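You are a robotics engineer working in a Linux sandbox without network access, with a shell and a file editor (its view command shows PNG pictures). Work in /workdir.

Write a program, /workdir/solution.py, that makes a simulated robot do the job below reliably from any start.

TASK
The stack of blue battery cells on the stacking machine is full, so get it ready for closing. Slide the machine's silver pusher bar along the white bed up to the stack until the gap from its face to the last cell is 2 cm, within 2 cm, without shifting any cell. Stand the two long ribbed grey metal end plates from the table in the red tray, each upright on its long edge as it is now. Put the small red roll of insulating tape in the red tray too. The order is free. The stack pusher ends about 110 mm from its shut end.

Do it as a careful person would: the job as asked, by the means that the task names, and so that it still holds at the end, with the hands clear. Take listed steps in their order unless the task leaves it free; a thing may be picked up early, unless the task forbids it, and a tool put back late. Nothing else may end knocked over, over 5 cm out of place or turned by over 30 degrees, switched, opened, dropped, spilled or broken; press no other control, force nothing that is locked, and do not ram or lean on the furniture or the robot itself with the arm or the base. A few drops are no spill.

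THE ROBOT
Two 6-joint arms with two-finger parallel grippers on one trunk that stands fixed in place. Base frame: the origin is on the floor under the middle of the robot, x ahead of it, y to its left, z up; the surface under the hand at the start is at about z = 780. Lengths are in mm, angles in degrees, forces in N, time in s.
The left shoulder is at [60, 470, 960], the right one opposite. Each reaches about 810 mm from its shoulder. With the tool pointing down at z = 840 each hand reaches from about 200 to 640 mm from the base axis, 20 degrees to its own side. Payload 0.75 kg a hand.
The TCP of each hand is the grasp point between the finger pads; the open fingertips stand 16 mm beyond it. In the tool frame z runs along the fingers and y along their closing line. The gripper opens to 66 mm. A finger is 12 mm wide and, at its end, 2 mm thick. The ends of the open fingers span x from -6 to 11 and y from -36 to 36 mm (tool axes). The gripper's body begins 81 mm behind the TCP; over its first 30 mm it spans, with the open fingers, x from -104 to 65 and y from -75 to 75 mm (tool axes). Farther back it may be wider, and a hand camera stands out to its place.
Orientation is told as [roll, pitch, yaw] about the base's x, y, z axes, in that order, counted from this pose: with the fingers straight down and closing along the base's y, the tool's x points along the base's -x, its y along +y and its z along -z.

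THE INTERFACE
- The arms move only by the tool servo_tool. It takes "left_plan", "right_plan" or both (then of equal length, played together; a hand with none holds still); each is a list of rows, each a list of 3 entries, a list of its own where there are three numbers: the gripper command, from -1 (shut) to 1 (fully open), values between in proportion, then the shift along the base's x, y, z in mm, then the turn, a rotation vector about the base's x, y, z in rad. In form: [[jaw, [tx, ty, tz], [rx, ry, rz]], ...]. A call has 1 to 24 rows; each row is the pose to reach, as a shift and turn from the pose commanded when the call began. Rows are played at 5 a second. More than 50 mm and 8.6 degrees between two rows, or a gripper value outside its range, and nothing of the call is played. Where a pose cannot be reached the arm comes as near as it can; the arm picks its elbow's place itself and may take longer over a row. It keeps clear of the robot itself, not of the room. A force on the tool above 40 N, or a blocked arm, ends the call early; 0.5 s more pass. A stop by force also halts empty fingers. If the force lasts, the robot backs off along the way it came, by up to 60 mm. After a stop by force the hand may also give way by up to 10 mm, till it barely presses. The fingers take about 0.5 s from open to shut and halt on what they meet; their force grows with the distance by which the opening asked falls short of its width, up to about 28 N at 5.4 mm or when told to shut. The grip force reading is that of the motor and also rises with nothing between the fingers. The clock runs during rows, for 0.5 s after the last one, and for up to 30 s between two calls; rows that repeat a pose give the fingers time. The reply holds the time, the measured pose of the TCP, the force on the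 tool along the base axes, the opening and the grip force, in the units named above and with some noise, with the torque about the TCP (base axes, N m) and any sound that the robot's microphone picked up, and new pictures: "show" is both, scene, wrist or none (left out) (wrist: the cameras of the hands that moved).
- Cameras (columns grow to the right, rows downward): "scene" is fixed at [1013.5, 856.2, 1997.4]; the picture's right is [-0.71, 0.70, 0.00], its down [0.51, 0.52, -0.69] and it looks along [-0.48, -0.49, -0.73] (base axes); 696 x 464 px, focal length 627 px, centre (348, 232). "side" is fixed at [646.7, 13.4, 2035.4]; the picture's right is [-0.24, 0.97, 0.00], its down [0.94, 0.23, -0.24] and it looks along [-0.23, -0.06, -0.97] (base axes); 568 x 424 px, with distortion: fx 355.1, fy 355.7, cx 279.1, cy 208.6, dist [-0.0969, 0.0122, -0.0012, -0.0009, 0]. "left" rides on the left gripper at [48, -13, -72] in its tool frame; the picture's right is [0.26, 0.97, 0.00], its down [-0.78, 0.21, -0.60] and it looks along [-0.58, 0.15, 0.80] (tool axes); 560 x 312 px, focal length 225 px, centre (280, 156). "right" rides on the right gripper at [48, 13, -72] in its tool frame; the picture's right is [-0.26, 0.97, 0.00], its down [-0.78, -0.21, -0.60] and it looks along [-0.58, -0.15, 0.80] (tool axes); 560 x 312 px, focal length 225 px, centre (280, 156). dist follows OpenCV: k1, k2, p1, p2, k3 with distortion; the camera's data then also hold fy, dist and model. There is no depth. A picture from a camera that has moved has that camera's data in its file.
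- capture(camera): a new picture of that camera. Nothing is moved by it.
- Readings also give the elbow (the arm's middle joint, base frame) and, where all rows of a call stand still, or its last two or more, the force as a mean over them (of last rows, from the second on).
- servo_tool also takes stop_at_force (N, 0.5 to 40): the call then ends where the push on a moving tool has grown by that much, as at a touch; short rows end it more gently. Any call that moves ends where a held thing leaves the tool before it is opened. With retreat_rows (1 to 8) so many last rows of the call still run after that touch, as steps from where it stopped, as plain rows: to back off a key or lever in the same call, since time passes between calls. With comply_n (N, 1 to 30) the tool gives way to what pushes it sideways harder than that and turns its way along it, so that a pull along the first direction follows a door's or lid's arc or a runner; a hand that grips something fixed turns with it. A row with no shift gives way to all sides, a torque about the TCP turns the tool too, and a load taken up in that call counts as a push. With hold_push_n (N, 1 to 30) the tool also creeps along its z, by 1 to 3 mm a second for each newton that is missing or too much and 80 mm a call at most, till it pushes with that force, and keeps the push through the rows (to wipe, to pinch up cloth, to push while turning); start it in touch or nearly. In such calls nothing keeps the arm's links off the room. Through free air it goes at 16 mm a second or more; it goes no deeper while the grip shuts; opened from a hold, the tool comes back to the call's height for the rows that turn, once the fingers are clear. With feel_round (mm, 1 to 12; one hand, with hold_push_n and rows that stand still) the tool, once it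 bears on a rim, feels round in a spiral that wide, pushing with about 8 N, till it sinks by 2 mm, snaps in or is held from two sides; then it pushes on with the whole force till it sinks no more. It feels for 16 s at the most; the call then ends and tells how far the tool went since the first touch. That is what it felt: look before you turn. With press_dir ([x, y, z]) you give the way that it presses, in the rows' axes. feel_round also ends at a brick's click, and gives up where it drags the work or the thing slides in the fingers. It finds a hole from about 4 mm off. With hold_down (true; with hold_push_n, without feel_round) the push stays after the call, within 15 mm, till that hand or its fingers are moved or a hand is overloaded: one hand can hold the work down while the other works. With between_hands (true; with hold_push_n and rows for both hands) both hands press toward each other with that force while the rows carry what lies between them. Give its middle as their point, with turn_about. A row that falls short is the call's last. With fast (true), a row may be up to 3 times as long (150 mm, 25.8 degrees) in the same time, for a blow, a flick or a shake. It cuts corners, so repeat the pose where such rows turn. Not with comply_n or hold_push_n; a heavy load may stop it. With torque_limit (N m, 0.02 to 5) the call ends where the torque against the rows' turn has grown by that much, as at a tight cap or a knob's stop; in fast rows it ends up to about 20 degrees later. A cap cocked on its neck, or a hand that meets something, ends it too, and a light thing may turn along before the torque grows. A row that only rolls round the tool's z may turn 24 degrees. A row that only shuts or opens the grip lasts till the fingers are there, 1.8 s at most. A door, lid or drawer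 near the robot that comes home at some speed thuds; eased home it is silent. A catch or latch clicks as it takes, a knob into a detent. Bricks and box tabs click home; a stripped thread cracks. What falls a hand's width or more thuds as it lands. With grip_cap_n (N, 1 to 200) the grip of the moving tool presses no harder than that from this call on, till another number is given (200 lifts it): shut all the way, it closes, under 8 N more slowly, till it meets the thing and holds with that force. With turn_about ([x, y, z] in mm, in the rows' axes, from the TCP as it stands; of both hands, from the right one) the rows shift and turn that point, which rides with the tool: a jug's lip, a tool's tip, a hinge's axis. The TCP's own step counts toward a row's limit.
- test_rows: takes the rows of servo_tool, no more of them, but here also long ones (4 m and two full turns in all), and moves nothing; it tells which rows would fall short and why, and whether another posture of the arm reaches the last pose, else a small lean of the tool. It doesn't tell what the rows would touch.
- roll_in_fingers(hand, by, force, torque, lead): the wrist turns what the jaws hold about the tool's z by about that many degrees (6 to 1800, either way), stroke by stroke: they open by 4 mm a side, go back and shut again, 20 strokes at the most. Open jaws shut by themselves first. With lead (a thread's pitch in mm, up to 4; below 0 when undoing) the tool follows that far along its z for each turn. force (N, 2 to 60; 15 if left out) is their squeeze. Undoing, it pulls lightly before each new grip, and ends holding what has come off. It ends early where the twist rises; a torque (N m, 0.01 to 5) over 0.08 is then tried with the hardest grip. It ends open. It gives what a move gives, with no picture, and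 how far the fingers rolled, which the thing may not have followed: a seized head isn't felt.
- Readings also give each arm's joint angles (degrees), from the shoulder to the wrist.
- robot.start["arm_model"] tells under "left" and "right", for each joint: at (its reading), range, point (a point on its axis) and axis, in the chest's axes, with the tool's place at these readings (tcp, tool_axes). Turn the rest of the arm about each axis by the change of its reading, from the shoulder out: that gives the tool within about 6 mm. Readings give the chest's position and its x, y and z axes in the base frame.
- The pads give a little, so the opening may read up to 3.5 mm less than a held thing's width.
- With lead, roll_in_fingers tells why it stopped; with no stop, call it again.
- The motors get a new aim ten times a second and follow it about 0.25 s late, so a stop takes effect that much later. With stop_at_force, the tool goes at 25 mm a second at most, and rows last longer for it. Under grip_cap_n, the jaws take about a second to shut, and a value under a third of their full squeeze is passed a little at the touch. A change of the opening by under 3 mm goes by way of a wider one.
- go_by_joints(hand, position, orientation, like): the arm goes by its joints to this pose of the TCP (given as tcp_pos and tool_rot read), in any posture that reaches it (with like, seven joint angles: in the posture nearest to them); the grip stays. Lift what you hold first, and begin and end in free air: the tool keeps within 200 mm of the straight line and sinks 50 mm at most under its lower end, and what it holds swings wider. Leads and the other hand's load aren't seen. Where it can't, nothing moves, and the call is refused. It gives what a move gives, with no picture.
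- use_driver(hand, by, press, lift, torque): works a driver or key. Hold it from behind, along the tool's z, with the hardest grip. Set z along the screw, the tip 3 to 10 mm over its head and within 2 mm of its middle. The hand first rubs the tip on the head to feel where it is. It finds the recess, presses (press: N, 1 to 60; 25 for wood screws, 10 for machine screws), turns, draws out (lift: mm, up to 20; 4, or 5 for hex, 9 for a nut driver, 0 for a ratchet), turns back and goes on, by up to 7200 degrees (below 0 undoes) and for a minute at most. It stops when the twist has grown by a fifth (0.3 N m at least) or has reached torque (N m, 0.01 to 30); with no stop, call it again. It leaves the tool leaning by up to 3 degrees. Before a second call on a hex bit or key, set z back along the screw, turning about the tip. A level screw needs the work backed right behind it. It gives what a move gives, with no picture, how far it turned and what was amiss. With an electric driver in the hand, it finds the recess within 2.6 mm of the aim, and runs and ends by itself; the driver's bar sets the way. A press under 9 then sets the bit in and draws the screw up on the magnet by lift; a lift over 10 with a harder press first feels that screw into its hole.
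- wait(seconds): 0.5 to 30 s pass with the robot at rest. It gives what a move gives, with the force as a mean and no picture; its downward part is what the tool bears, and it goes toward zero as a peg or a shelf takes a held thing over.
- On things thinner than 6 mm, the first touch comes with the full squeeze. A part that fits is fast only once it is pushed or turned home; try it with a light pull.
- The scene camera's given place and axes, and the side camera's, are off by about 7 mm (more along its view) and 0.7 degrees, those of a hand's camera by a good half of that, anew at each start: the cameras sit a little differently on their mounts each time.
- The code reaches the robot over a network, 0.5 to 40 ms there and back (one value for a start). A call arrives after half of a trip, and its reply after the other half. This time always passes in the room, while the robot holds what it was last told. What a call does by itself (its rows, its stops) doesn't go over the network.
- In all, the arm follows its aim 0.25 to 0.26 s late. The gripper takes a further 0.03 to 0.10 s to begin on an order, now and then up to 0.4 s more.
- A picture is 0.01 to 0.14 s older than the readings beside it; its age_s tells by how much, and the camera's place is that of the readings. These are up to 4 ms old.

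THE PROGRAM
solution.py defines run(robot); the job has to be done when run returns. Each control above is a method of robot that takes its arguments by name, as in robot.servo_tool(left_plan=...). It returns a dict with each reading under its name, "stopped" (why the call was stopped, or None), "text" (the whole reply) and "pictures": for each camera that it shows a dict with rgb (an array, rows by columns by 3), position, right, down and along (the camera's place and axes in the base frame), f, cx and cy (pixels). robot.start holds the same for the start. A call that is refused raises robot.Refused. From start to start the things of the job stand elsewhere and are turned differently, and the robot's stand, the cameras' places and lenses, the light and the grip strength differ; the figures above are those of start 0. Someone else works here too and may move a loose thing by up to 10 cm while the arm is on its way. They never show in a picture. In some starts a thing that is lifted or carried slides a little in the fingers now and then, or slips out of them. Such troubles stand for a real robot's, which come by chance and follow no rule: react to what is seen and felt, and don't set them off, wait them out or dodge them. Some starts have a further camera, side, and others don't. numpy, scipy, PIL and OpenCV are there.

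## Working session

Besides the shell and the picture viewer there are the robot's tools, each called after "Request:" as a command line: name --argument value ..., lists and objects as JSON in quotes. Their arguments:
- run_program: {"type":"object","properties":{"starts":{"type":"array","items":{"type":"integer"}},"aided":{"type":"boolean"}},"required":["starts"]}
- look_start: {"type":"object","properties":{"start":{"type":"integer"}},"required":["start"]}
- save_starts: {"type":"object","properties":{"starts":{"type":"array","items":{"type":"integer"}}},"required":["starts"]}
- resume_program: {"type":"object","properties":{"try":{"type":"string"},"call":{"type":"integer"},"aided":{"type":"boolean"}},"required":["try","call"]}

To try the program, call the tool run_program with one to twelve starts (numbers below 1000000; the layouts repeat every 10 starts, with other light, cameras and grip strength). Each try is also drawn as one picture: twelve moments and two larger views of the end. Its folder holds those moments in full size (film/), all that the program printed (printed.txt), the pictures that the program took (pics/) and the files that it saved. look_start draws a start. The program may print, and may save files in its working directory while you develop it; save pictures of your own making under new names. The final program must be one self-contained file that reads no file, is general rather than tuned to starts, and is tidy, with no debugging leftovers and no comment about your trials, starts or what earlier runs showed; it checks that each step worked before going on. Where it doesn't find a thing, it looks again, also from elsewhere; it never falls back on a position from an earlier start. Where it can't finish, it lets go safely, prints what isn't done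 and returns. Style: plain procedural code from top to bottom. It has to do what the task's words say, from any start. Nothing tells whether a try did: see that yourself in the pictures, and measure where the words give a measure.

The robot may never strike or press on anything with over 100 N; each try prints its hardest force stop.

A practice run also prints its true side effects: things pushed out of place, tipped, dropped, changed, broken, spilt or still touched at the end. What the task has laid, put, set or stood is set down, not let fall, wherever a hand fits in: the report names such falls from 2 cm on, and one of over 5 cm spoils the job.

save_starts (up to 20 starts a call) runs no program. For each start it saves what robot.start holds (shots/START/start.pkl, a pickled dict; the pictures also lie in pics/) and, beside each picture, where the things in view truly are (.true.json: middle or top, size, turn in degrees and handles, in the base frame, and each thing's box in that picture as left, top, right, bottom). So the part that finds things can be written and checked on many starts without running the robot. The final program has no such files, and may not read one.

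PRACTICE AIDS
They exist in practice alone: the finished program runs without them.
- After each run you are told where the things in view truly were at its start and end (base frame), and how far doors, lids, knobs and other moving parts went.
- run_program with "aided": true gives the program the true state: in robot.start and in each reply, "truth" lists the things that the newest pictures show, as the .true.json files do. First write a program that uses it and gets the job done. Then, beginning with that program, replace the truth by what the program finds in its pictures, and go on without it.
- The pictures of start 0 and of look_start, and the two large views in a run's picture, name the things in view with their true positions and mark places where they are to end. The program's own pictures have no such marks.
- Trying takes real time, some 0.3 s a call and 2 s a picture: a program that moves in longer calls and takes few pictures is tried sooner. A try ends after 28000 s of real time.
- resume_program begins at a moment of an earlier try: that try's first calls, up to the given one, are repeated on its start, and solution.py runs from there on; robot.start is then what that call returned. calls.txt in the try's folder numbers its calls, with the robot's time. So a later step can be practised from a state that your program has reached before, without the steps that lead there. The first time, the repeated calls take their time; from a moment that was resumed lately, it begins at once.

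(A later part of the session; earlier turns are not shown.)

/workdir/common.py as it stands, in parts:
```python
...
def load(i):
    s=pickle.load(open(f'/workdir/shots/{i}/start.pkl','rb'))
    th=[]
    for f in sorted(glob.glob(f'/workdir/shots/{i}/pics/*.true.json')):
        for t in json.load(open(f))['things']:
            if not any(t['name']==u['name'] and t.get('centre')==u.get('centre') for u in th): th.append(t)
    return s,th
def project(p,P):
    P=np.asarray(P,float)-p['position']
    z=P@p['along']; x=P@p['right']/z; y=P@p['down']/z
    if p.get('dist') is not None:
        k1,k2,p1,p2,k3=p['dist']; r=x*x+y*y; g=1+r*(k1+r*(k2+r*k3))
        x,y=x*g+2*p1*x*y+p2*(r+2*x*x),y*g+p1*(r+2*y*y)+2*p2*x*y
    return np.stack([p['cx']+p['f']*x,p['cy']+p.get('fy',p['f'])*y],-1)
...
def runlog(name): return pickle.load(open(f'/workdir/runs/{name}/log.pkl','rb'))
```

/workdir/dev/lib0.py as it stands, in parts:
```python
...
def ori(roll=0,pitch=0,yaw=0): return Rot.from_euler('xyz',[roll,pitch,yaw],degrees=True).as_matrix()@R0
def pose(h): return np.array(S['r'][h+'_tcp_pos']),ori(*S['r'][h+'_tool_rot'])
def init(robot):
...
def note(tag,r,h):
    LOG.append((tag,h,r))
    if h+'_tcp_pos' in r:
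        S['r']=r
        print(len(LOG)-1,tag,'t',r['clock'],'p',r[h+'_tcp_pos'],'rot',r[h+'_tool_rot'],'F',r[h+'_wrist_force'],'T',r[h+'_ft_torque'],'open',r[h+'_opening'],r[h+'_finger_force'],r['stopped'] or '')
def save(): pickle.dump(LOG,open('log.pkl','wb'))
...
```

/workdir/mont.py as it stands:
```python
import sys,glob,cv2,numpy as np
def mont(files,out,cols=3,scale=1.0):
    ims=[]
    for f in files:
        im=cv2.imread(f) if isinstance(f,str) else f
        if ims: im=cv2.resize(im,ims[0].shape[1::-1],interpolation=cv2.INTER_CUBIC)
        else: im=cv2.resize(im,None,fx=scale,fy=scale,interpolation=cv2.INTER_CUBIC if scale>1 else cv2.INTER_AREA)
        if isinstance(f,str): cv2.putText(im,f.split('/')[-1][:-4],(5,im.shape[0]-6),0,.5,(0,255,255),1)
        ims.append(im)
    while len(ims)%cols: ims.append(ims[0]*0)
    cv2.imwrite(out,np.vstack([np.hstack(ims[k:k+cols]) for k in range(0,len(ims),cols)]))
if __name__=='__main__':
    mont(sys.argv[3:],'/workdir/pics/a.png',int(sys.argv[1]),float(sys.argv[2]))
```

View /workdir/pics/a.png

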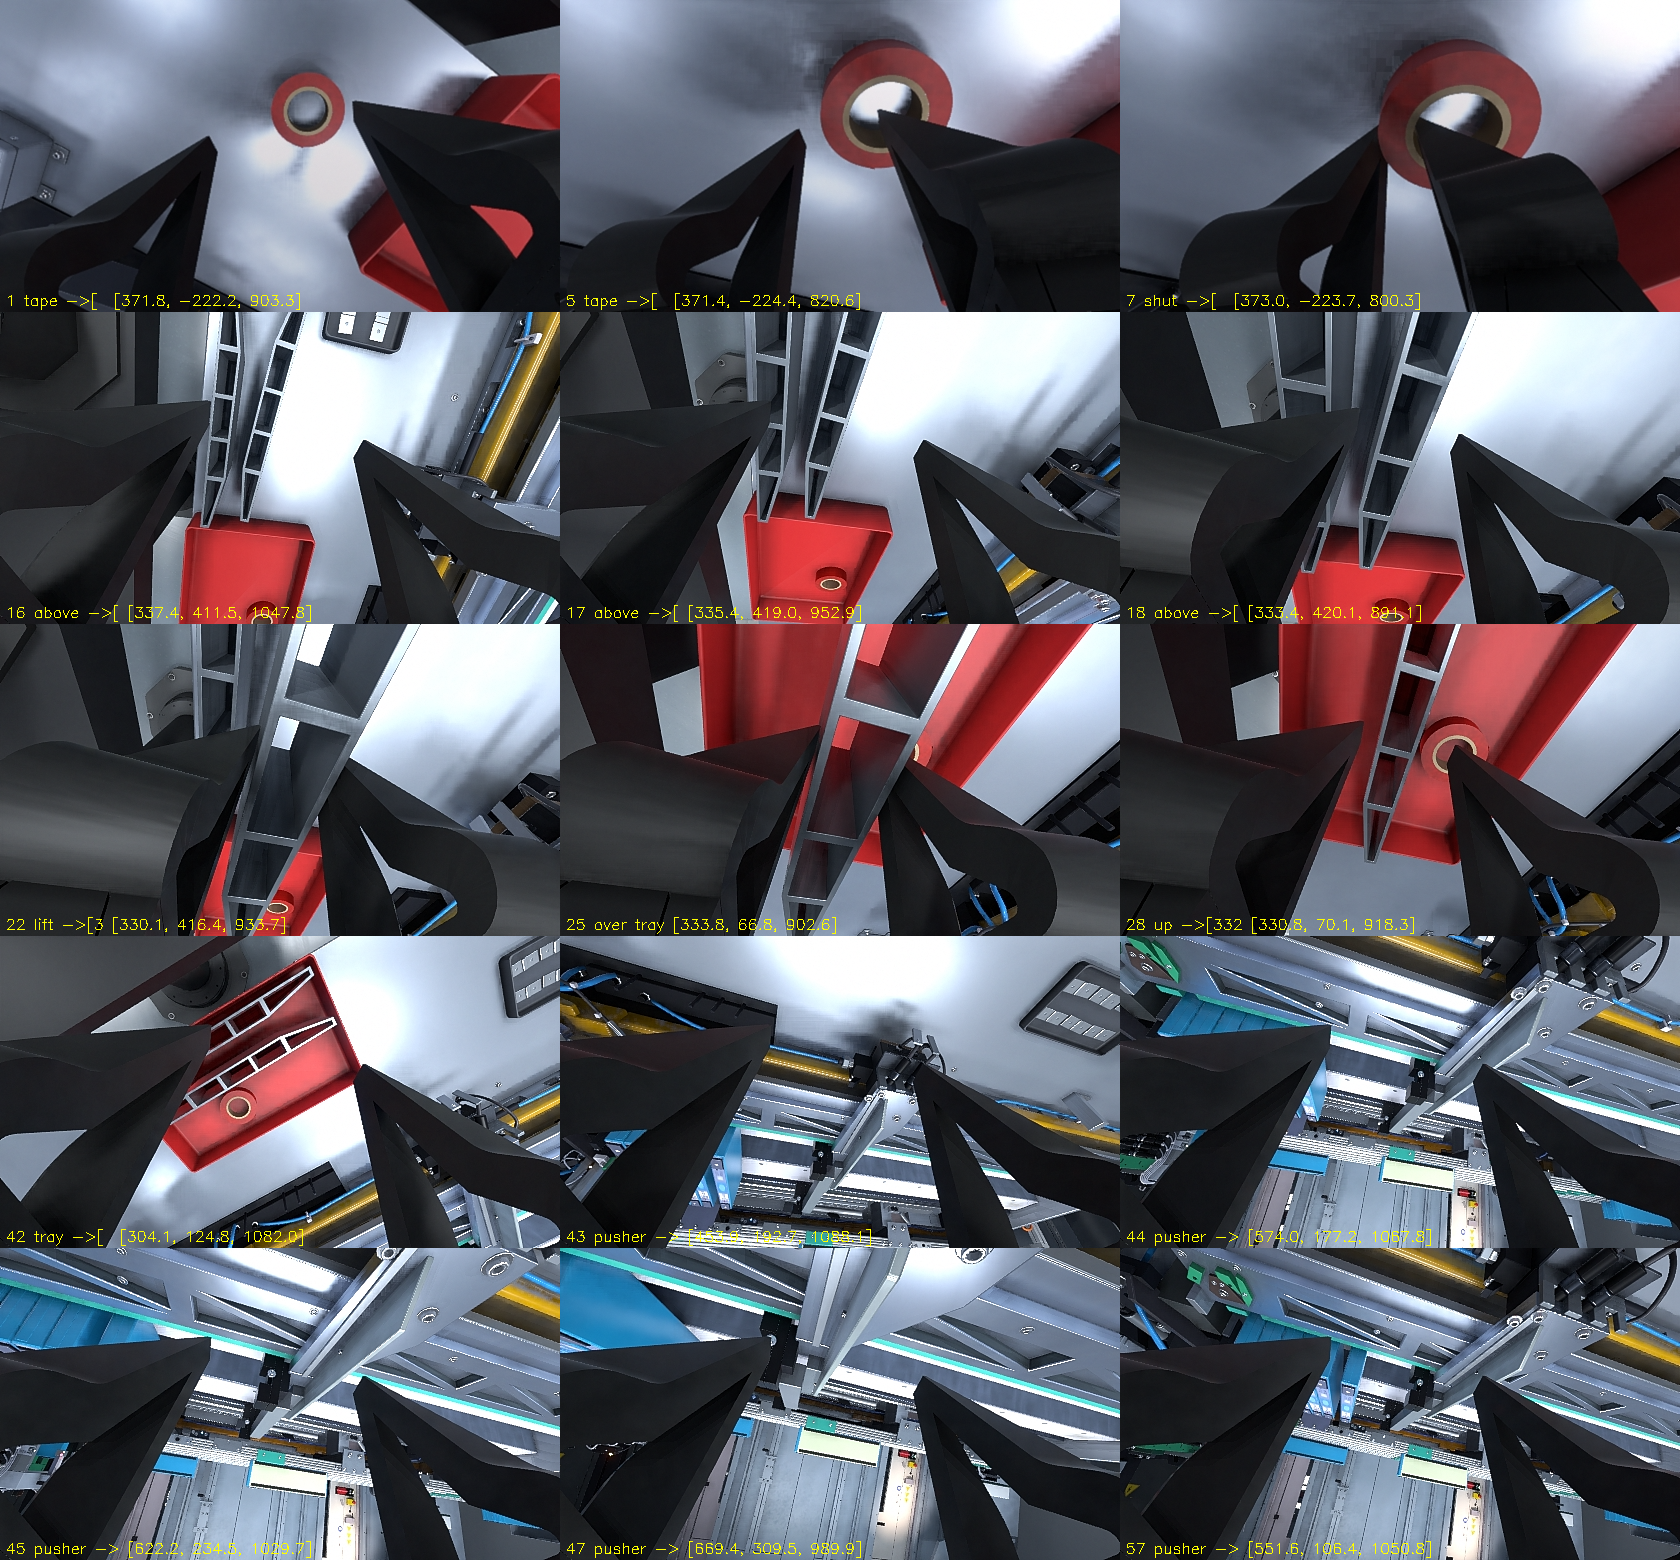

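```bash
cd /workdir; cat > dev/fing.py <<'E'
import sys; sys.path.insert(0,'/workdir')
from common import *
from scipy.spatial.transform import Rotation as Rot
from scipy.optimize import least_squares
np.set_printoptions(precision=2,suppress=True,linewidth=150)
R0=np.diag([-1.,1,-1])
def toolcam(r,h):
    p=dict(r['pictures'][h]);R=Rot.from_euler('xyz',r[h+'_tool_rot'],degrees=True).as_matrix()@R0
    p['position']=R.T@(p['position']-r[h+'_tcp_pos'])
    for k in('right','down','along'):p[k]=R.T@p[k]
    if h=='right':
        m=np.array([1,-1,1]);p['rgb']=p['rgb'][:,::-1].copy();p['position']=p['position']*m;p['right']=-p['right']*m;p['down']=p['down']*m;p['along']=p['along']*m
    p['g']=np.sqrt(cv2.GaussianBlur(p['rgb'].astype(np.float32).max(2),(0,0),.7));p['o']=r[h+'_opening']
    return p
D=[]
for i in range(20):
    s,_=load(i)
    for j,h in enumerate(('left','right')): D.append((2*i+j,toolcam(s,h)))
print(D[0][1]['position'],D[1][1]['position'],D[0][1]['along'],D[1][1]['along'])
for s in (0,2,9):
    L=runlog(f'003_start{s}')
    for k in (1,2,3,4,18,28):
        tag,h,r=L[k];D.append((2*s+(h=='right'),toolcam(r,h)))
# finger: tip front (inner), tip back (inner), front edge root, back edge tip, back edge root
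def segs(q,o):
    out=[]
    for sg,(bx,by,tx) in ((-1,q[5:8]),(1,q[8:11])):
        P=np.array([[q[0],q[1],-20],[q[2],q[3],q[4]],[tx,q[3],q[4]],[tx,2,q[4]],[bx,by,-15]],float)
        P[:,1]=sg*(P[:,1]+o/2)
        for a,b in((0,1),(1,2),(3,4)): out.append((P[a],P[b]) if sg<0 else (P[b],P[a]))
    return out
def pts(q,o):
    A=[];B=[]
    for a,b in segs(q,o):
        t=np.linspace(.12,.88,8 if np.linalg.norm(a-b)<15 else 16)[:,None];A.append(a+t*(b-a));B.append(a+(t+.01)*(b-a))
    return np.vstack(A),np.vstack(B)
def pr(p,m,P): return project(p,Rot.from_rotvec(np.radians(m[3:])).inv().apply(P-p['position']-m[:3])+p['position'])-.5
def meas(p,m,q,reach):
    A,B=pts(q,p['o']);uv=pr(p,m,A);t=pr(p,m,B)-uv;t/=np.linalg.norm(t,axis=1)[:,None];n=np.c_[-t[:,1],t[:,0]]
    s=np.arange(-reach-1,reach+1.01,.25);X=(uv[:,None]+s[None,:,None]*n[:,None]).astype(np.float32)
    f=cv2.remap(p['g'],X[...,0],X[...,1],cv2.INTER_LINEAR,borderMode=cv2.BORDER_REPLICATE);g=(f[:,8:]-f[:,:-8])*(f[:,:-8]<8.5)
    k=g.argmax(1);return uv+s[k+4][:,None]*n,n,g.max(1)>2
q=np.array([-17,0,-5,0,16,17,20,5,17,20,5.]);M=np.zeros((40,6))
for it,reach in enumerate((20,16,12,8,8,5,3,3)):
    obs=[meas(p,M[c],q,reach) for c,p in D]
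    def res(x):
        q=x[:11];M=x[11:].reshape(40,6);out=[]
        for (c,p),(u,n,ok) in zip(D,obs): out.append((((pr(p,M[c],pts(q,p['o'])[0])-u)*n).sum(1))*ok)
        return np.concatenate(out)
    x=np.r_[q,M.ravel()];sig=np.r_[np.full(11,100.),np.tile([3,3,3,.3,.3,.3],40)];x0=np.r_[q,np.zeros(240)]
    cam=np.repeat([c for c,p in D],80)
    for _ in range(4):
        r=res(x);J=np.zeros((len(r),251))
        for j in range(11):d=x.copy();d[j]+=.01;J[:,j]=(res(d)-r)/.01
        for j in range(6):d=x.copy();d[11+j::6]+=.01;J[np.arange(len(r)),11+6*cam+j]=(res(d)-r)/.01
        w=1/(1+(r/(reach/5))**2)
        x-=np.linalg.solve(J.T@(J*w[:,None])+np.diag(1/sig**2),J.T@(w*r)+(x-x0)/sig**2)
    q=x[:11];M=x[11:].reshape(40,6);print(reach,q,np.median(abs(r[r!=0])))
print(M.std(0),M.mean(0),abs(M).max(0));print(M[[0,1,4,5,18,19]])
print([round(float(np.mean(abs(a[a!=0])<.7)),2) for a in r.reshape(-1,80)])
np.save('/workdir/dev/mounts.npy',M)
E
python3 dev/fing.py
```

```text
[ 48.79 -12.8  -72.93] [ 47.79 -12.08 -72.67] [-0.58  0.15  0.8 ] [-0.58  0.15  0.8 ]
20 [-16.67   4.13  -2.18   0.29  15.66  12.79  15.39   7.75  10.48  38.51   7.78] 0.5231803719121781
16 [-15.55   3.95  -2.23   0.18  15.04  13.35  16.27   7.63  14.55   5.21   7.32] 0.27648760897763947
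12 [-15.4    3.9   -2.26   0.21  14.89  13.41  15.85   7.56  13.96  11.55   7.37] 0.23674561064049449
8 [-15.34   3.88  -2.3    0.24  14.97  13.45  15.7    7.53  13.18  15.96   7.39] 0.23715347453432814
8 [-15.29   3.85  -2.3    0.25  14.98  13.44  15.7    7.52  12.97  17.     7.39] 0.24532001310795215
5 [-15.12   3.78  -2.27   0.23  14.91  13.52  15.45   7.55  13.11  16.59   7.41] 0.2375173108718529
3 [-15.05   3.75  -2.25   0.22  14.87  13.59  15.24   7.55  13.23  16.16   7.43] 0.23463814719805784
3 [-15.04   3.74  -2.26   0.22  14.88  13.61  15.19   7.56  13.26  16.05   7.41] 0.2422955825904568
[3.74 2.46 4.01 0.11 0.07 0.18] [ 0.    0.1   0.   -0.01 -0.   -0.  ] [ 5.99  5.19 11.33  0.29  0.18  0.42]
[[-4.44  0.04  3.55 -0.05  0.02 -0.13]
 [-5.89 -0.8   3.62  0.13 -0.03 -0.14]
 [-2.07 -1.59 -0.43  0.15 -0.   -0.13]
 [ 4.91 -1.13 -2.65 -0.29 -0.01 -0.08]
 [ 1.68  4.59 -4.95 -0.07 -0.07  0.25]
 [-0.94 -1.67 -1.84 -0.02  0.03 -0.02]]
[0.97, 0.27, 0.99, 0.93, 0.28, 0.9, 0.92, 0.96, 0.99, 1.0, 0.99, 1.0, 0.95, 0.97, 0.99, 0.96, 0.99, 0.97, 0.95, 0.39, 1.0, 0.96, 0.91, 0.99, 0.97, 0.96, 0.95, 0.99, 1.0, 0.96, 1.0, 0.98, 1.0, 0.97, 0.96, 0.96, 0.96, 0.96, 0.93, 1.0, 0.69, 0.9, 0.96, 0.97, 0.78, 0.61, 0.91, 0.89, 0.77, 0.9, 0.93, 0.97, 1.0, 0.74, 0.74, 0.69, 0.56, 0.79]
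```

```bash
cd /workdir; cat > dev/v1.py <<'E'
import itertools
import cv2
import numpy as np
from scipy.spatial.transform import Rotation

TOOL_DOWN = np.diag([-1.0, 1.0, -1.0])

def turn(*degrees):
    return Rotation.from_rotvec(degrees, degrees=True).as_matrix()

def frame(position, axes):
    pose = np.eye(4)
    pose[:3, :3], pose[:3, 3] = axes, position
    return pose

def standing(x, y, z, yaw):
    return frame([x, y, z], turn(0, 0, yaw))

def apply(pose, points):
    return np.asarray(points, float) @ pose[:3, :3].T + pose[:3, 3]

def about(pivot, axes):
    return frame(pivot - axes @ pivot, axes)

def yaw_of(pose):
    return np.degrees(np.arctan2(pose[1, 0], pose[0, 0]))

def read_pose(reply, hand):
    axes = Rotation.from_euler("xyz", reply[hand + "_tool_rot"], degrees=True).as_matrix()
    return frame(reply[hand + "_tcp_pos"], axes @ TOOL_DOWN)

def make_view(picture):
    rgb = cv2.GaussianBlur(picture["rgb"].astype(np.float32), (0, 0), 0.6)
    r, g, b = rgb.transpose(2, 0, 1)
    axes = Rotation.from_matrix(np.column_stack([picture[k] for k in ("right", "down", "along")])).as_matrix()
    return dict(picture, pose=frame(picture["position"], axes),
                light=0.5 * np.log(rgb.mean(2) + 15),
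                red=2 * np.clip((r - g) / (r + g + 30), 0, 0.4))

def project(view, points):
    local = apply(np.linalg.inv(view["pose"]), points)
    depth = np.maximum(local[..., 2], 1.0)
    x, y = local[..., 0] / depth, local[..., 1] / depth
    if view.get("dist") is not None:
        k1, k2, p1, p2, k3 = view["dist"]
        rr = x * x + y * y
        gain = 1 + rr * (k1 + rr * (k2 + rr * k3))
        x, y = (x * gain + 2 * p1 * x * y + p2 * (rr + 2 * x * x),
                y * gain + 2 * p2 * x * y + p1 * (rr + 2 * y * y))
    return np.stack([view["cx"] + view["f"] * x, view["cy"] + view.get("fy", view["f"]) * y], -1) - 0.5

def sample(image, pixels):
    return cv2.remap(image, np.clip(pixels,-9,9999).astype(np.float32), None, cv2.INTER_LINEAR, borderValue=np.nan)

def chain(corners, spacing):
    pieces = []
    for a, b in zip(corners[:-1], corners[1:]):
        line = np.linspace(a, b, max(1, round(np.linalg.norm(np.subtract(b, a)) / spacing)) + 1)
        pieces += list(zip(line[:-1], line[1:]))
    return np.array(pieces)

def loop(corners, spacing):
    return chain([*corners, corners[0]], spacing)

def silhouette(corners, eye, spacing):
    flat = (corners - eye)[:, :2] / (eye[2] - corners[:, 2:])
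    return loop(corners[cv2.convexHull(flat.astype(np.float32), clockwise=True, returnPoints=False).ravel()], spacing)

def ring(radius, z):
    a = np.linspace(0, 2 * np.pi, 36, endpoint=False)
    return np.column_stack([radius * np.cos(a), radius * np.sin(a), np.full(36, z)])

def box(xs, ys, zs):
    return np.array(list(itertools.product(xs, ys, zs)), float)

def tray_edges(eye,q=(165,100,165,100,50,0)):
    return silhouette(np.vstack([box((-q[0], q[0]), (-q[1], q[1]), [q[4]]),box((-q[2], q[2]), (-q[3], q[3]), [q[5]])]), eye, 10)

def tape_edges(eye):
    return np.vstack([loop(ring(19.3, 19), 9), silhouette(np.vstack([ring(31, 0), ring(31, 19)]), eye, 9)])

def plate_edges(eye,q=(23.7,28.3,75,81,147,10.5,-5)):
    a,b,c,d,e,w,t=q
    cells = [(-e, -d, t, w), (-c, -b, w, w), (-a, a, w, w), (b, c, w, w), (d, e, w, t)]
    return np.vstack([loop([(x0, -w, 72), (x1, -w, 72), (x1, y1, 72), (x0, y0, 72)], 6) for x0, x1, y0, y1 in cells])

def find_edges(view, channel, edges, reach):
    ends = project(view, edges)
    along = ends[:, 1] - ends[:, 0]
    normal = along[:, ::-1] * [-1, 1] / (np.linalg.norm(along, axis=1, keepdims=True) + 1e-9)
    middle = project(view, edges.mean(1))
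    steps = np.arange(-reach - 1, reach + 1.1, 0.25)
    profile = sample(view[channel], middle[:, None] + steps[:, None] * normal[:, None])
    rise = np.nan_to_num(profile[:, 8:] - profile[:, :-8])
    best = (rise * (1 - 0.5 * (steps[4:-4] / reach) ** 2 * (reach > 3))).argmax(1)
    shown = np.isfinite(profile[:, len(steps) // 2])
    return middle + steps[best + 4, None] * normal, normal, rise.max(1) > 0.06, shown

def fit(view, channel, outline, place, start, mean, spread, reaches=(8, 5, 3, 2)):
    values = np.array(start, float)
    prior = np.diag(1 / np.square(spread, dtype=float))
    for reach in reaches:
        pose = place(values)
        edges = outline(apply(np.linalg.inv(pose), view["pose"][:3, 3]))
        found, normal, strong, shown = find_edges(view, channel, apply(pose, edges), reach)
        for _ in range(3):
            tries = np.vstack([values, values + 0.01 * np.eye(len(values))])
            misses = np.array([((project(view, apply(place(v), edges.mean(1))) - found) * normal).sum(1) for v in tries])
            slopes = (misses[1:] - misses[0]) / 0.01
            weighted = slopes * strong / (1 + (4 * misses[0] / reach) ** 2) ** 2 / (reach / 2) ** 2
            values -= np.linalg.solve(weighted @ slopes.T + prior, weighted @ misses[0] + prior @ (values - mean))
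    hits = (strong & (abs(misses[0]) < 1.2)).sum()
    fit.dbg=(found,strong & (abs(misses[0]) < 1.2),shown,np.sqrt(np.diag(np.linalg.inv(weighted @ slopes.T + prior))))
    return values, hits / max(shown.sum(), 1), shown.mean()

def finger_edges(hand, opening):
    edges = []
    for side in (-1, 1):
        points = np.array([[-15, 3.7, -20], [-2.3, 0.2, 15], [7.5, 0.2, 15], [7.5, 2, 15], [13.4, 15.5, -15]])
        points[:, 1] = side * (points[:, 1] + opening / 2)
        edges.append(chain(points[::-side], 1.5))
    return np.vstack(edges)

def hand_view(reply, hand, mount=np.zeros(3)):
    view = make_view(reply["pictures"][hand])
    tool = read_pose(reply, hand)
    view["pose"][:3, 3] += tool[:3, :3] @ mount
    view["tool"] = tool
    hidden = np.zeros(view["light"].shape, np.uint8)
    for side in (-1, 1):
        for part in ((box((-3, 8), (-0.5, 3), [16]), box((-22, 18), (-0.5, 26), [-38])), (box((-22, 19), (14, 75), (-24, -45)),)):
            corners = (np.vstack(part) + [0, reply[hand + "_opening"] / 2, 0]) * [1, side, 1]
            cv2.fillConvexPoly(hidden, cv2.convexHull(project(view, apply(tool, corners)).round().astype(np.int32)), 1)
    for channel in ("light", "red"):
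        view[channel][hidden > 0] = np.nan
    return view
E
cat > dev/t1.py <<'E'
import sys; sys.path[:0]=['/workdir','/workdir/dev']
from common import runlog,load
from v1 import *
from mont import mont
np.set_printoptions(precision=1,suppress=True,linewidth=170)
M=np.load('dev/mounts.npy');M[1::2,1]*=-1
ims=[];OUT=[]
def tpose(t):
    c=t['centre'];return standing(c[0],c[1],t['foot_top_z'][0],t['yaw']-(90 if 'plate' in t['name'] else 0))
for s,run,ks in((0,'002_start0',[(0,'reject tray'),(1,'plate'),(2,'plate'),(3,'plate')]),*[(s,f'003_start{s}',[(15,'reject tray'),(16,'plate'),(17,'plate'),(18,'plate'),(29,'plate'),(31,'plate'),(42,'reject tray')]) for s in(0,2,9)]):
    L=runlog(run);print(run)
    for k,nm in ks:
        tag,h,r=L[k];v=hand_view(r,h,M[2*s,:3]);tcp=v['tool'][:3,3]
        t=min([t for t in r['truth'] if nm in t['name']],key=lambda t:np.linalg.norm(t['centre'][:2]-tcp[:2]));T=tpose(t)
        ch,ol=('red',tray_edges) if 'tray' in nm else ('light',plate_edges)
        place=lambda q:about(tcp,turn(*-q[3:]))@frame(-q[:3],np.eye(3))@T
        best=max((fit(v,ch,ol,place,[0,0,0,a,b,0],np.zeros(6),[4,4,4,5,5,5],(12,8,5,3,2,2))+(fit.dbg,) for a in(-4,-2,0,2,4) for b in(-4,-2,0,2,4)),key=lambda z:z[1]*z[2])
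        q=best[0];print(k,nm[:5],tcp,np.array(r[h+'_tool_rot']),'d',q[:3],'rot',q[3:],'tool',v['tool'][:3,:3].T@q[3:],'%.2f %.2f'%best[1:3],best[3][3][3:])
        im=v['rgb'][:,:,::-1].copy();im[np.isnan(v['light'])]+=np.uint8([40,0,0])
        for u,ok,sh in zip(*best[3][:3]):
            if sh: cv2.circle(im,tuple(u.round().astype(int)),1,(0,255,0) if ok else (255,0,255),-1)
        ims.append(im);OUT.append((run,k,nm,s,place(q)))
mont(ims[4:10],'pics/a.png',3,1)
import pickle;pickle.dump(OUT,open('dev/fits.pkl','wb'))
E
time python3 dev/t1.py
```

```text
002_start0
0 rejec [ 354.8  167.7 1078.9] [ -0.8  19.8 -97.8] d [1.8 3.4 4.3] rot [ 2.3 -2.6  2.3] tool [-1.4  2.6 -3. ] 1.00 0.69 [0.5 0.4 0.2]
1 plate [ 355.   398.4 1044.1] [ 0.2 21.  -0.5] d [-0.1  0.9  3.7] rot [4.6 0.3 0.1] tool [-4.3  0.3 -1.8] 0.71 0.89 [0.6 1.1 0.2]
2 plate [353.4 400.2 976.4] [-0.2  1.4  0.2] d [-0.9 -1.8  2.5] rot [ 5.3 -0.3  0.8] tool [-5.2 -0.3 -0.9] 0.70 0.92 [0.7 1.6 0.2]
3 plate [354.2 400.2 924.3] [-0.5 -0.3  0.2] d [-1.9  1.6  2.1] rot [ 3.3 -0.8 -0.4] tool [-3.3 -0.8  0.4] 0.73 0.94 [0.3 2.1 0.1]
003_start0
15 rejec [ 354.   168.8 1079.1] [ -0.4  20.2 -44.3] d [-0.2  2.2  0.2] rot [ 3.3 -2.3  2.2] tool [-3.   0.7 -3.5] 0.91 0.86 [0.5 0.7 0.2]
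16 plate [ 353.5  398.2 1044.9] [ -1.7  20.  -90.4] d [0.3 1.2 5.2] rot [ 4.  -2.3  0.2] tool [-2.   4.  -1.1] 0.64 0.94 [0.9 1.1 0.2]
17 plate [352.2 402.  949. ] [ -1.    0.2 -90.2] d [-0.1  2.9  4.3] rot [ 4.2 -0.7 -0.6] tool [-0.7  4.2  0.5] 0.85 0.70 [0.8 1.9 0.2]
18 plate [353.6 400.5 889.4] [ -0.4  -0.4 -89.7] d [-1.3  3.4  3.7] rot [ 3.2 -3.6 -0.9] tool [-3.6  3.2  0.9] 0.80 0.68 [0.7 2.8 0.2]
29 plate [ 278.5  416.1 1056.1] [ -1.3  19.3 -84.1] d [0.5 0.7 3.3] rot [ 4.2 -2.6  0.1] tool [-2.9  3.9 -1.2] 0.55 0.91 [0.9 1.1 0.2]
31 plate [273.9 424.8 899.4] [ -0.3  -0.4 -84. ] d [-0.7  4.1  4.2] rot [ 3.8 -2.1 -1. ] tool [-2.5  3.6  1. ] 0.84 0.68 [0.6 2.7 0.2]
42 rejec [ 357.3  164.7 1082. ] [ -0.5  19.4 -44.6] d [1.9 0.9 0.8] rot [ 3.2 -2.   2.2] tool [-2.7  0.8 -3.3] 0.88 0.83 [0.6 0.5 0.2]
003_start2
15 rejec [ 302.9  131.3 1077.8] [ -0.2  19.9 -44.6] d [ 0.2 -0.5 -1.5] rot [ 0.2 -1.4  2.4] tool [-0.3 -0.9 -2.7] 1.00 0.64 [0.4 0.8 0.2]
16 plate [ 337.4  411.5 1047.8] [ -2.1  19.6 -96.3] d [0.3 0.3 3. ] rot [ 0.2 -1.9  1.8] tool [-1.1  0.4 -2.4] 0.95 0.90 [0.8 1.1 0.2]
17 plate [335.4 419.  952.9] [ -0.7  -0.3 -96. ] d [-0.7  0.4  2.7] rot [ 1.4 -1.2  2.1] tool [-1.   1.5 -2.1] 0.97 0.68 [0.8 1.9 0.2]
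18 plate [333.4 420.1 891.1] [ -0.4  -0.6 -96. ] d [-2.1  1.   2.5] rot [ 1.2 -3.3  2. ] tool [-3.2  1.6 -2. ] 0.92 0.70 [0.6 1.9 0.1]
29 plate [ 287.9  392.  1057.9] [ -0.3  19.4 -90.3] d [ 0.2 -0.3  2.4] rot [ 0.2 -1.9  2. ] tool [-1.1  0.2 -2.5] 0.94 0.87 [0.8 1.1 0.2]
31 plate [283.3 401.9 898.7] [  0.4  -0.8 -90.1] d [-1.6  1.1  3. ] rot [ 1.3 -2.1  2. ] tool [-2.1  1.3 -1.9] 0.95 0.68 [0.6 2.4 0.1]
42 rejec [ 304.1  124.8 1082. ] [  0.8  20.  -45.2] d [ 0.3 -0.2 -1.8] rot [ 0.1 -1.4  2.3] tool [-0.2 -0.9 -2.5] 1.00 0.67 [0.4 0.7 0.2]
003_start9
15 rejec [ 362.5  141.2 1086.6] [  1.4  15.2 -33.5] d [-1.6  3.   0.2] rot [ 1.2 -1.4  1.6] tool [-1.3 -0.4 -2. ] 0.82 0.72 [0.6 0.6 0.2]
16 plate [ 351.5  407.6 1054.6] [ -0.7  15.  -90.3] d [0.1 1.2 3. ] rot [ 1.  -1.   0.8] tool [-0.8  0.9 -1.1] 0.73 1.00 [0.7 1.1 0.1]
17 plate [352.  358.9 963.6] [ -2.8  -4.6 -90.2] d [0.4 2.9 3.3] rot [ 1.9 -0.5 -0.3] tool [-0.5  1.9  0.2] 0.86 0.69 [1.1 1.7 0.2]
18 plate [353.9 355.4 897.9] [ -2.7  -4.9 -90.1] d [-1.3  2.6  4.4] rot [ 1.9 -1.3 -0.1] tool [-1.3  1.9  0.1] 0.88 0.70 [0.9 2.3 0.2]
29 plate [ 277.9  380.8 1060.6] [ -2.9  19.9 -87.1] d [0.3 0.3 3. ] rot [ 1.2 -1.9  0.1] tool [-1.8  1.  -0.8] 0.70 0.92 [0.8 1.1 0.2]
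31 plate [275.3 387.7 903.4] [ -2.1  -0.5 -86.8] d [0.5 1.8 4.2] rot [ 1.7 -0.1  0.1] tool [-0.2  1.7 -0.2] 0.81 0.68 [0.7 2.5 0.1]
42 rejec [ 372.8   82.8 1042.9] [  2.1  12.1 -19. ] d [-1.6 -0.8 -0.6] rot [ 1.6 -0.5  1.8] tool [-1.3  0.2 -2.1] 0.86 0.62 [0.7 0.5 0.2]
real	0m12.809s
user	0m12.833s
sys	0m0.136s
```

View /workdir/pics/a.png

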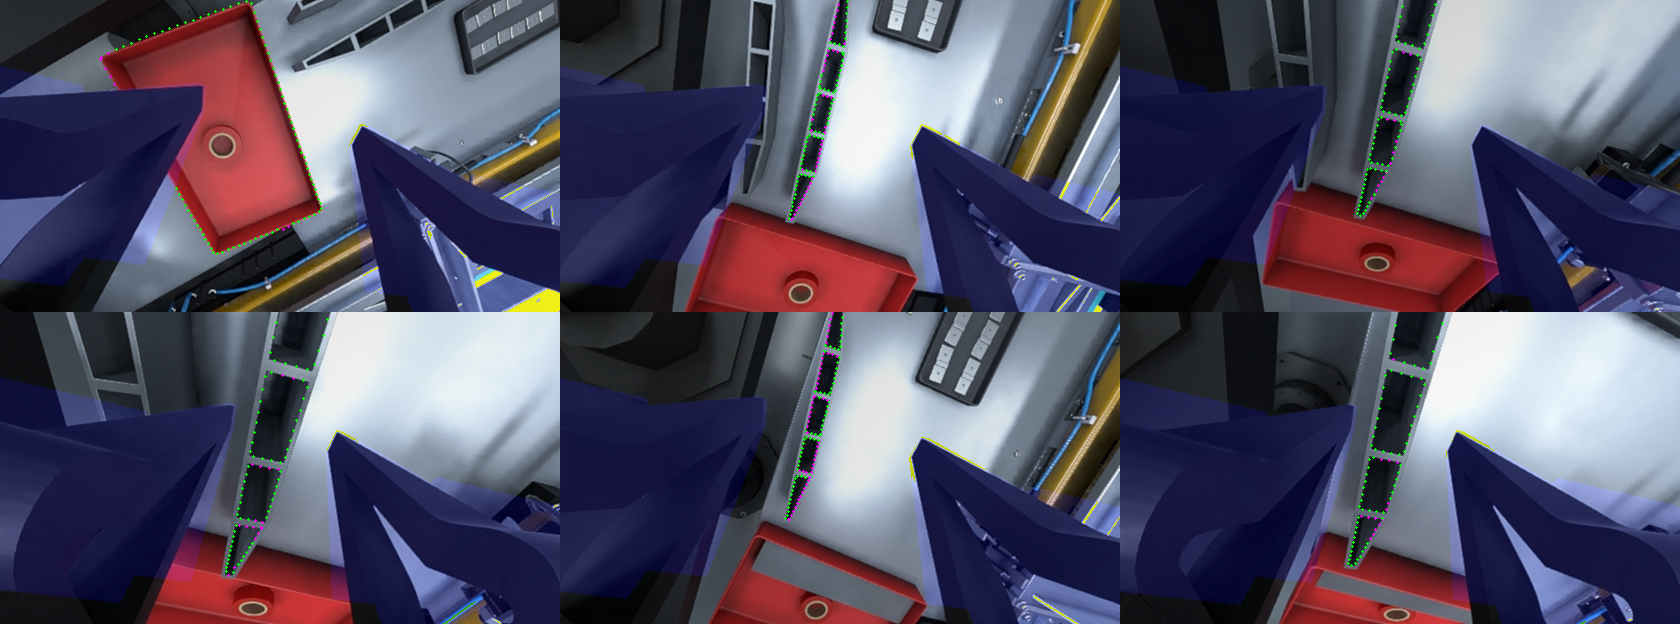

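```bash
cd /workdir; cat > dev/t2.py <<'E'
import sys,pickle; sys.path[:0]=['/workdir','/workdir/dev']
from common import runlog,load
from v1 import *
import v1
from scipy.optimize import least_squares
np.set_printoptions(precision=2,suppress=True,linewidth=170)
M=np.load('dev/mounts.npy');M[1::2,1]*=-1
F=pickle.load(open('dev/fits.pkl','rb'))
print(runlog('003_start9')[15][2]['text'].split('\n')[-1])
def fixed(corners,spacing):
    return np.array([p for a,b in zip(corners[:-1],corners[1:]) for l in [np.linspace(a,b,10)[1:-1]] for p in zip(l[:-1],l[1:])])
v1.chain=fixed
def pe(eye,q):
    e=plate_edges(eye,q[:7])
    return e
for nm,ch,ol,q0 in(('plate','light',pe,(23.7,28.3,75,81,147,10.5,-5)),('tray','red',tray_edges,(165,100,165,100,50,0))):
    V=[(hand_view(runlog(r)[k][2],'left',M[2*s,:3]),T) for r,k,n,s,T in F if nm in n]
    nq=len(q0);x=np.r_[q0,np.zeros(6*len(V))]
    P=lambda x,i:V[i][1]@frame(x[nq+6*i:nq+6*i+3],turn(*x[nq+6*i+3:nq+6*i+6]))
    eye=[apply(np.linalg.inv(T),v['pose'][:3,3]) for v,T in V]
    for reach in(4,3,2):
        O=[find_edges(v,ch,apply(P(x,i),ol(eye[i],x[:nq])),reach) for i,(v,T) in enumerate(V)]
        def res(x):
            out=[]
            for i,(v,T) in enumerate(V):
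                e=ol(eye[i],x[:nq]).mean(1)
                out.append(((project(v,apply(P(x,i),e))-O[i][0])*O[i][1]).sum(1)*O[i][2] if len(e)==len(O[i][0]) else np.zeros(len(O[i][0])))
            fix=[(x[4]-147)*10] if nm=='plate' else [(x[0]-165)*10,(x[4]-50)*10,x[5]]
            return np.concatenate(out+[x[nq:]/5,fix])
        x=least_squares(res,x,loss='cauchy',f_scale=.5,diff_step=None,max_nfev=15).x;print(nm,x[:nq],np.median(abs(res(x))),x[nq:].reshape(-1,6).mean(0))
E
time python3 dev/t2.py
cat >> dev/v1.py <<'E'

def search(view, channel, outline, centre, reach, yaws, cell, count=1):
    eye = view["pose"][:3, 3]
    shapes = []
    for yaw in yaws:
        pose = standing(*centre, yaw)
        edges = apply(pose, outline(apply(np.linalg.inv(pose), eye)))
        level = edges[..., 2].max()
        shapes.append(((eye + (edges - eye) * (level - eye[2]) / (edges[..., 2:] - eye[2]))[..., :2] - centre[:2]) / cell)
    rim = int(max(abs(shape).max() for shape in shapes)) + 2
    nx, ny = (np.broadcast_to(reach, 2) / cell).astype(int)
    x, y = np.mgrid[-nx - rim:nx + rim + 1, -ny - rim:ny + rim + 1] * cell
    flat = sample(view[channel], project(view, np.dstack([x + centre[0], y + centre[1], np.full(x.shape, level)])))
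    slope = np.nan_to_num(np.gradient(cv2.GaussianBlur(flat, (3, 3), 0.6)))
    slope = slope / np.hypot(np.hypot(*slope), np.float32(0.03))
    scores = np.zeros((len(yaws), 2 * nx + 1, 2 * ny + 1), np.float32)
    for score, shape in zip(scores, shapes):
        along = shape[:, 1] - shape[:, 0]
        normals = along[:, ::-1] * [1, -1] / np.linalg.norm(along, axis=1, keepdims=True) / len(shape)
        for (i, j), (a, b) in zip(shape.mean(1).round().astype(int) + rim, normals.tolist()):
            window = slope[:, i:i + 2 * nx + 1, j:j + 2 * ny + 1]
            score += a * window[0] + b * window[1]
    best, found = scores.max(0), []
    for _ in range(count):
        i, j = np.unravel_index(best.argmax(), best.shape)
        found.append((centre[0] + (i - nx) * cell, centre[1] + (j - ny) * cell, yaws[scores[:, i, j].argmax()], best[i, j]))
        cv2.circle(best, (int(j), int(i)), int(15 / cell), -1, -1)
    return np.array(found)
E
cat > dev/t3.py <<'E'
import sys,pickle,time; sys.path[:0]=['/workdir','/workdir/dev']
from common import runlog,load
from v1 import *
np.set_printoptions(precision=1,suppress=True,linewidth=170)
for i in range(20):
    s,th=load(i);v=make_view(s['pictures']['scene']);t0=time.time()
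    place=lambda q:standing(q[0],q[1],780,q[2])
    c=search(v,'red',tray_edges,np.array([400,50,780]),(200,400),np.arange(0,180,3),5)[0]
    q,g,sh=fit(v,'red',tray_edges,place,c[:3],c[:3],[20,20,5],(5,3,2))
    t=[t for t in th if t['name']=='reject tray'][0];off=q[:2]-t['centre'][:2]
    o=f"{i} tray {off} {(q[2]-t['yaw']+90)%180-90:.1f} {c[3]:.2f} {g:.2f}"
    t=[t for t in th if 'tape' in t['name']][0]
    cs=search(v,'red',tape_edges,np.array([400,-100,780]),(200,400),[0],2,2);c=cs[0]
    o+=f" | tape {c[:2]-off-t['centre'][:2]} {c[3]:.2f}/{cs[1][3]:.2f} |"
    pl=[t for t in th if 'plate' in t['name']]
    for c in search(v,'light',plate_edges,np.array([380,400,780]),(160,220),np.arange(0,360,2),2,3):
        t=min(pl,key=lambda t:np.linalg.norm(c[:2]-off-t['centre'][:2]))
        q,g,sh=fit(v,'light',plate_edges,place,c[:3],c[:3],[20,20,5],(2,2))
        o+=f" {(q[:2]-off-t['centre'][:2]).round()} {(q[2]+90-t['yaw']+180)%360-180:.0f} {c[3]:.2f} {g:.2f};"
    print(o,'%.0fs'%(time.time()-t0))
E
python3 dev/t3.py
```

```text
chest axes: [[1.0, 0.0, 0.0], [0.0, 1.0, 0.0], [0.0, 0.0, 1.0]]
plate [ 23.01  28.43  74.45  81.24 147.     9.89  -5.78] 0.15742394815065702 [-0.37 -0.55  1.25 -0.3   0.31 -0.06]
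plate [ 23.06  28.55  74.56  81.46 147.     9.93  -6.15] 0.17062099389534857 [-0.31 -3.    0.95 -2.31  0.31 -0.07]
plate [ 23.1   28.57  74.61  81.5  147.     9.96  -5.97] 0.19184617818779204 [-0.34 -3.95  0.91 -3.08  0.34 -0.06]
tray [165.    99.01 162.82  99.4   50.     0.  ] 0.07285648123668145 [ 0.76 -0.25  1.51 -0.   -0.09 -0.1 ]
tray [165.    98.98 161.16  99.37  50.     0.  ] 0.08946923594520946 [ 0.8  -0.08  1.35  0.16 -0.06 -0.08]
tray [165.    98.87 163.54  99.05  50.    -0.  ] 0.06844417050126447 [ 0.87 -0.25  1.93 -0.05 -0.21 -0.15]
0 tray [6.8 2.3] -0.2 0.96 0.71 | tape [5.2 2.7] 0.98/0.27 | [0. 2.] 0 0.89 0.97; [-1.  3.] -0 0.76 0.90; [  1. -49.] -0 0.57 0.67; 1s
1 tray [-18.4  -1. ] -0.4 0.91 0.67 | tape [2.4 3. ] 0.79/0.26 | [10.  4.] -1 0.77 0.82; [7. 5.] 0 0.72 0.83; [11. 57.] -1 0.57 0.49; 1s
2 tray [-12.2   6.4] -0.1 0.96 0.87 | tape [ 1.2 -1.4] 0.96/0.34 | [0. 4.] -0 0.94 0.76; [2. 4.] 0 0.86 0.80; [ 0. 56.] 0 0.58 0.63; 1s
3 tray [4. 0.] -0.9 0.98 0.91 | tape [5. 3.] 0.98/0.25 | [ 6. -2.] -0 0.81 0.68; [ 8. -2.] -0 0.79 0.81; [-31.  36.] -0 0.61 0.54; 1s
4 tray [22.5  1.3] -0.9 0.94 0.47 | tape [-1.5  8.7] 0.98/0.25 | [11. -4.] -1 0.57 0.48; [  72. -202.] -103 0.55 0.39; [  92. -205.] -103 0.53 0.39; 1s
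5 tray [ 6.2 34.8] -0.3 0.98 0.73 | tape [6.8 5.2] 0.98/0.26 | [12.  1.] -0 0.86 0.85; [8. 1.] -0 0.82 0.71; [12. 52.] -0 0.57 0.53; 1s
6 tray [-10.2   8.4] -1.1 0.98 0.91 | tape [3.2 2.6] 0.97/0.26 | [5. 3.] -0 0.91 0.98; [8. 4.] 0 0.89 0.84; [  8. -49.] -1 0.59 0.66; 1s
7 tray [ 1.  -6.6] 0.1 0.97 0.76 | tape [8.  1.6] 0.98/0.28 | [ 6. -5.] -1 0.79 0.78; [ 7. -5.] 0 0.71 0.59; [ 5. 47.] 179 0.57 0.67; 1s
8 tray [ 4.6 16.1] -0.8 0.93 0.52 | tape [12.4 13.9] 0.84/0.24 | [ 5. -2.] -0 0.65 0.62; [ 5. 50.] 179 0.50 0.56; [  7. -52.] 0 0.47 0.50; 1s
9 tray [11.4  0. ] -1.1 0.98 0.63 | tape [-4.4 -1. ] 0.99/0.26 | [ 8. -4.] -2 0.88 0.85; [12. -3.] -1 0.78 0.63; [10. 10.] 0 0.57 0.52; 1s
10 tray [ -7.8 -10.4] -0.3 0.96 0.56 | tape [1.8 3.4] 0.98/0.24 | [4. 4.] -0 0.89 0.71; [7. 4.] -0 0.85 0.60; [  5. -48.] -179 0.57 0.56; 1s
11 tray [-24.3 -14.3] 0.4 0.98 0.85 | tape [ 4.3 -3.7] 0.98/0.27 | [-1.  4.] 0 0.95 0.95; [-3.  4.] 0 0.94 0.94; [ -2. -47.] -1 0.58 0.65; 1s
12 tray [29.9 12.9] 0.1 0.98 0.45 | tape [3.1 4.1] 0.97/0.23 | [  6. -11.] 0 0.50 0.48; [-18.  31.] 0 0.46 0.45; [-18.  16.] 0 0.43 0.44; 1s
13 tray [-1.2 -9.9] -1.2 0.98 0.97 | tape [ 0.2 -1.1] 0.98/0.25 | [4. 6.] 0 0.92 0.90; [4. 4.] -0 0.90 0.88; [-30.  44.] -0 0.63 0.60; 1s
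14 tray [5.5 2.9] -0.2 0.96 0.78 | tape [3.5 3.1] 0.97/0.31 | [ 6. -1.] -1 0.69 0.79; [ 6. -1.] -1 0.63 0.65; [  4. -53.] -177 0.50 0.63; 1s
15 tray [-7.1 18.5] -0.3 0.96 0.53 | tape [ 8.1 11.5] 0.97/0.26 | [ 8. -2.] 0 0.83 0.84; [ 7. -3.] -0 0.82 0.79; [ 9. 49.] 179 0.53 0.63; 1s
16 tray [-1.2 21.1] -1.3 0.97 0.66 | tape [ 4.2 -2.1] 0.98/0.26 | [-0.  2.] 1 0.87 0.89; [2. 1.] 1 0.74 0.75; [  2. -52.] -178 0.59 0.63; 1s
17 tray [-22.4  -5.7] -0.1 0.98 0.80 | tape [-2.6 -1.3] 0.98/0.25 | [ 5. -0.] 0 0.75 0.71; [ 8. -1.] -0 0.74 0.78; [ 9. 52.] -1 0.57 0.50; 1s
18 tray [-9.4  4.2] -0.6 0.95 0.75 | tape [-1.6 -0.2] 0.83/0.25 | [2. 5.] -0 0.92 0.98; [1. 5.] 0 0.82 0.95; [  4. -47.] -0 0.56 0.63; 1s
19 tray [ 9.6 12.2] 0.8 0.96 0.44 | tape [1.4 2.8] 0.97/0.23 | [ -9. -14.] 1 0.82 0.68; [-15. -64.] 1 0.56 0.56; [ 3. 36.] 1 0.53 0.47; 1s
real	0m51.540s
user	0m58.370s
sys	0m0.427s
```

```bash
cd /workdir; cat > dev/t4.py <<'E'
import sys,pickle,time; sys.path[:0]=['/workdir','/workdir/dev']
from common import runlog,load
from v1 import *
from mont import mont
np.set_printoptions(precision=1,suppress=True,linewidth=170)
print([l for l in runlog('003_start9')[15][2]['text'].split('\n') if not l.startswith(('left_','right_','chest'))])
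S=[load(i) for i in range(20)]
ims=[]
for name,fn in (('norm',lambda r,g:2*np.clip((r-g)/(r+g+30),0,.4)),('lin',lambda r,g:np.clip((r-g)/120,0,1)),('lin80',lambda r,g:np.clip((r-g)/80,0,1)),('norm2',lambda r,g:2*np.clip((r-g)/(r+g+80),0,1))):
  for dims in ((165,100,165,100,50,0),):
    R=[]
    for i,(s,th) in enumerate(S):
        v=make_view(s['pictures']['scene']);r,g,b=cv2.GaussianBlur(v['rgb'].astype(np.float32),(0,0),.6).transpose(2,0,1);v['red']=fn(r,g)
        t=[t for t in th if t['name']=='reject tray'][0]
        c=search(v,'red',tray_edges,np.array([*t['centre'][:2],780]),50,[t['yaw']],4)[0]
        place=lambda q:standing(q[0],q[1],780+q[3],q[2]);c[3]=0
        q,gd,sh=fit(v,'red',lambda e:tray_edges(e,dims),place,c,c,[50,50,5,50],(5,3,2))
        R.append([q[3],100*gd,(q[2]-t['yaw']+90)%180-90])
        if name=='lin' and i in(4,12,19,8):
            u=project(v,np.array([q[0],q[1],805+q[3]])).astype(int)-[100,85];im=cv2.resize(v['rgb'][u[1]:u[1]+170,u[0]:u[0]+200,::-1],None,fx=3,fy=3,interpolation=cv2.INTER_NEAREST)
            for p,ok,_ in zip(*fit.dbg[:3]):cv2.circle(im,tuple(((p-u)*3+1).round().astype(int)),1,(0,255,0) if ok else(255,0,0),-1)
            ims.append(im)
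    R=np.array(R);print(name,dims,R.mean(0),R.std(0));print(R[:,0])
mont(ims[:2],'pics/a.png',2,1)
E
python3 dev/t4.py
```

```text
['clock: 23.5', 'left hand out of reach, approached as far as the arm can: row 6 (row 6: joint 5 at its end (1 is at the shoulder); short by 23.0 mm and 5.0 degrees)', "left joints allow a turn about the tool's z of: [180.0, -160.0]"]
norm (165, 100, 165, 100, 50, 0) [-12.5  85.6  -0.4] [11.3  8.2  0.5]
[-22.4 -11.1  -5.2  -5.2 -16.9 -12.8   8.1  -8.5 -28.6  -5.4 -18.4   7.7 -16.2  -5.  -20.7 -29.  -24.6  -5.3   0.7 -31.6]
lin (165, 100, 165, 100, 50, 0) [-12.9  91.4  -0.4] [9.8 9.4 0.5]
[-21.   -9.2  -6.8  -6.9 -12.3  -8.4 -14.9  -6.8 -33.1  -4.8 -12.9   6.2 -16.4  -7.4 -15.6 -28.  -20.5  -4.7  -2.7 -31.9]
lin80 (165, 100, 165, 100, 50, 0) [-8.8 90.8 -0.4] [9.9 9.1 0.5]
[-16.5  -6.4  -2.6   1.2  -9.5  -4.6 -10.2  -0.7 -26.   -3.3 -13.6  11.  -13.3  -3.3 -12.5 -24.  -17.1   0.3   3.3 -27.6]
norm2 (165, 100, 165, 100, 50, 0) [-17.2  86.4  -0.3] [11.   9.   0.5]
[-27.1 -14.8 -10.7 -15.9 -23.  -23.8   4.5 -16.2 -34.7  -5.8 -15.2   1.8 -18.9  -8.2 -26.7 -30.6 -28.6  -9.9  -5.9 -33.6]
```

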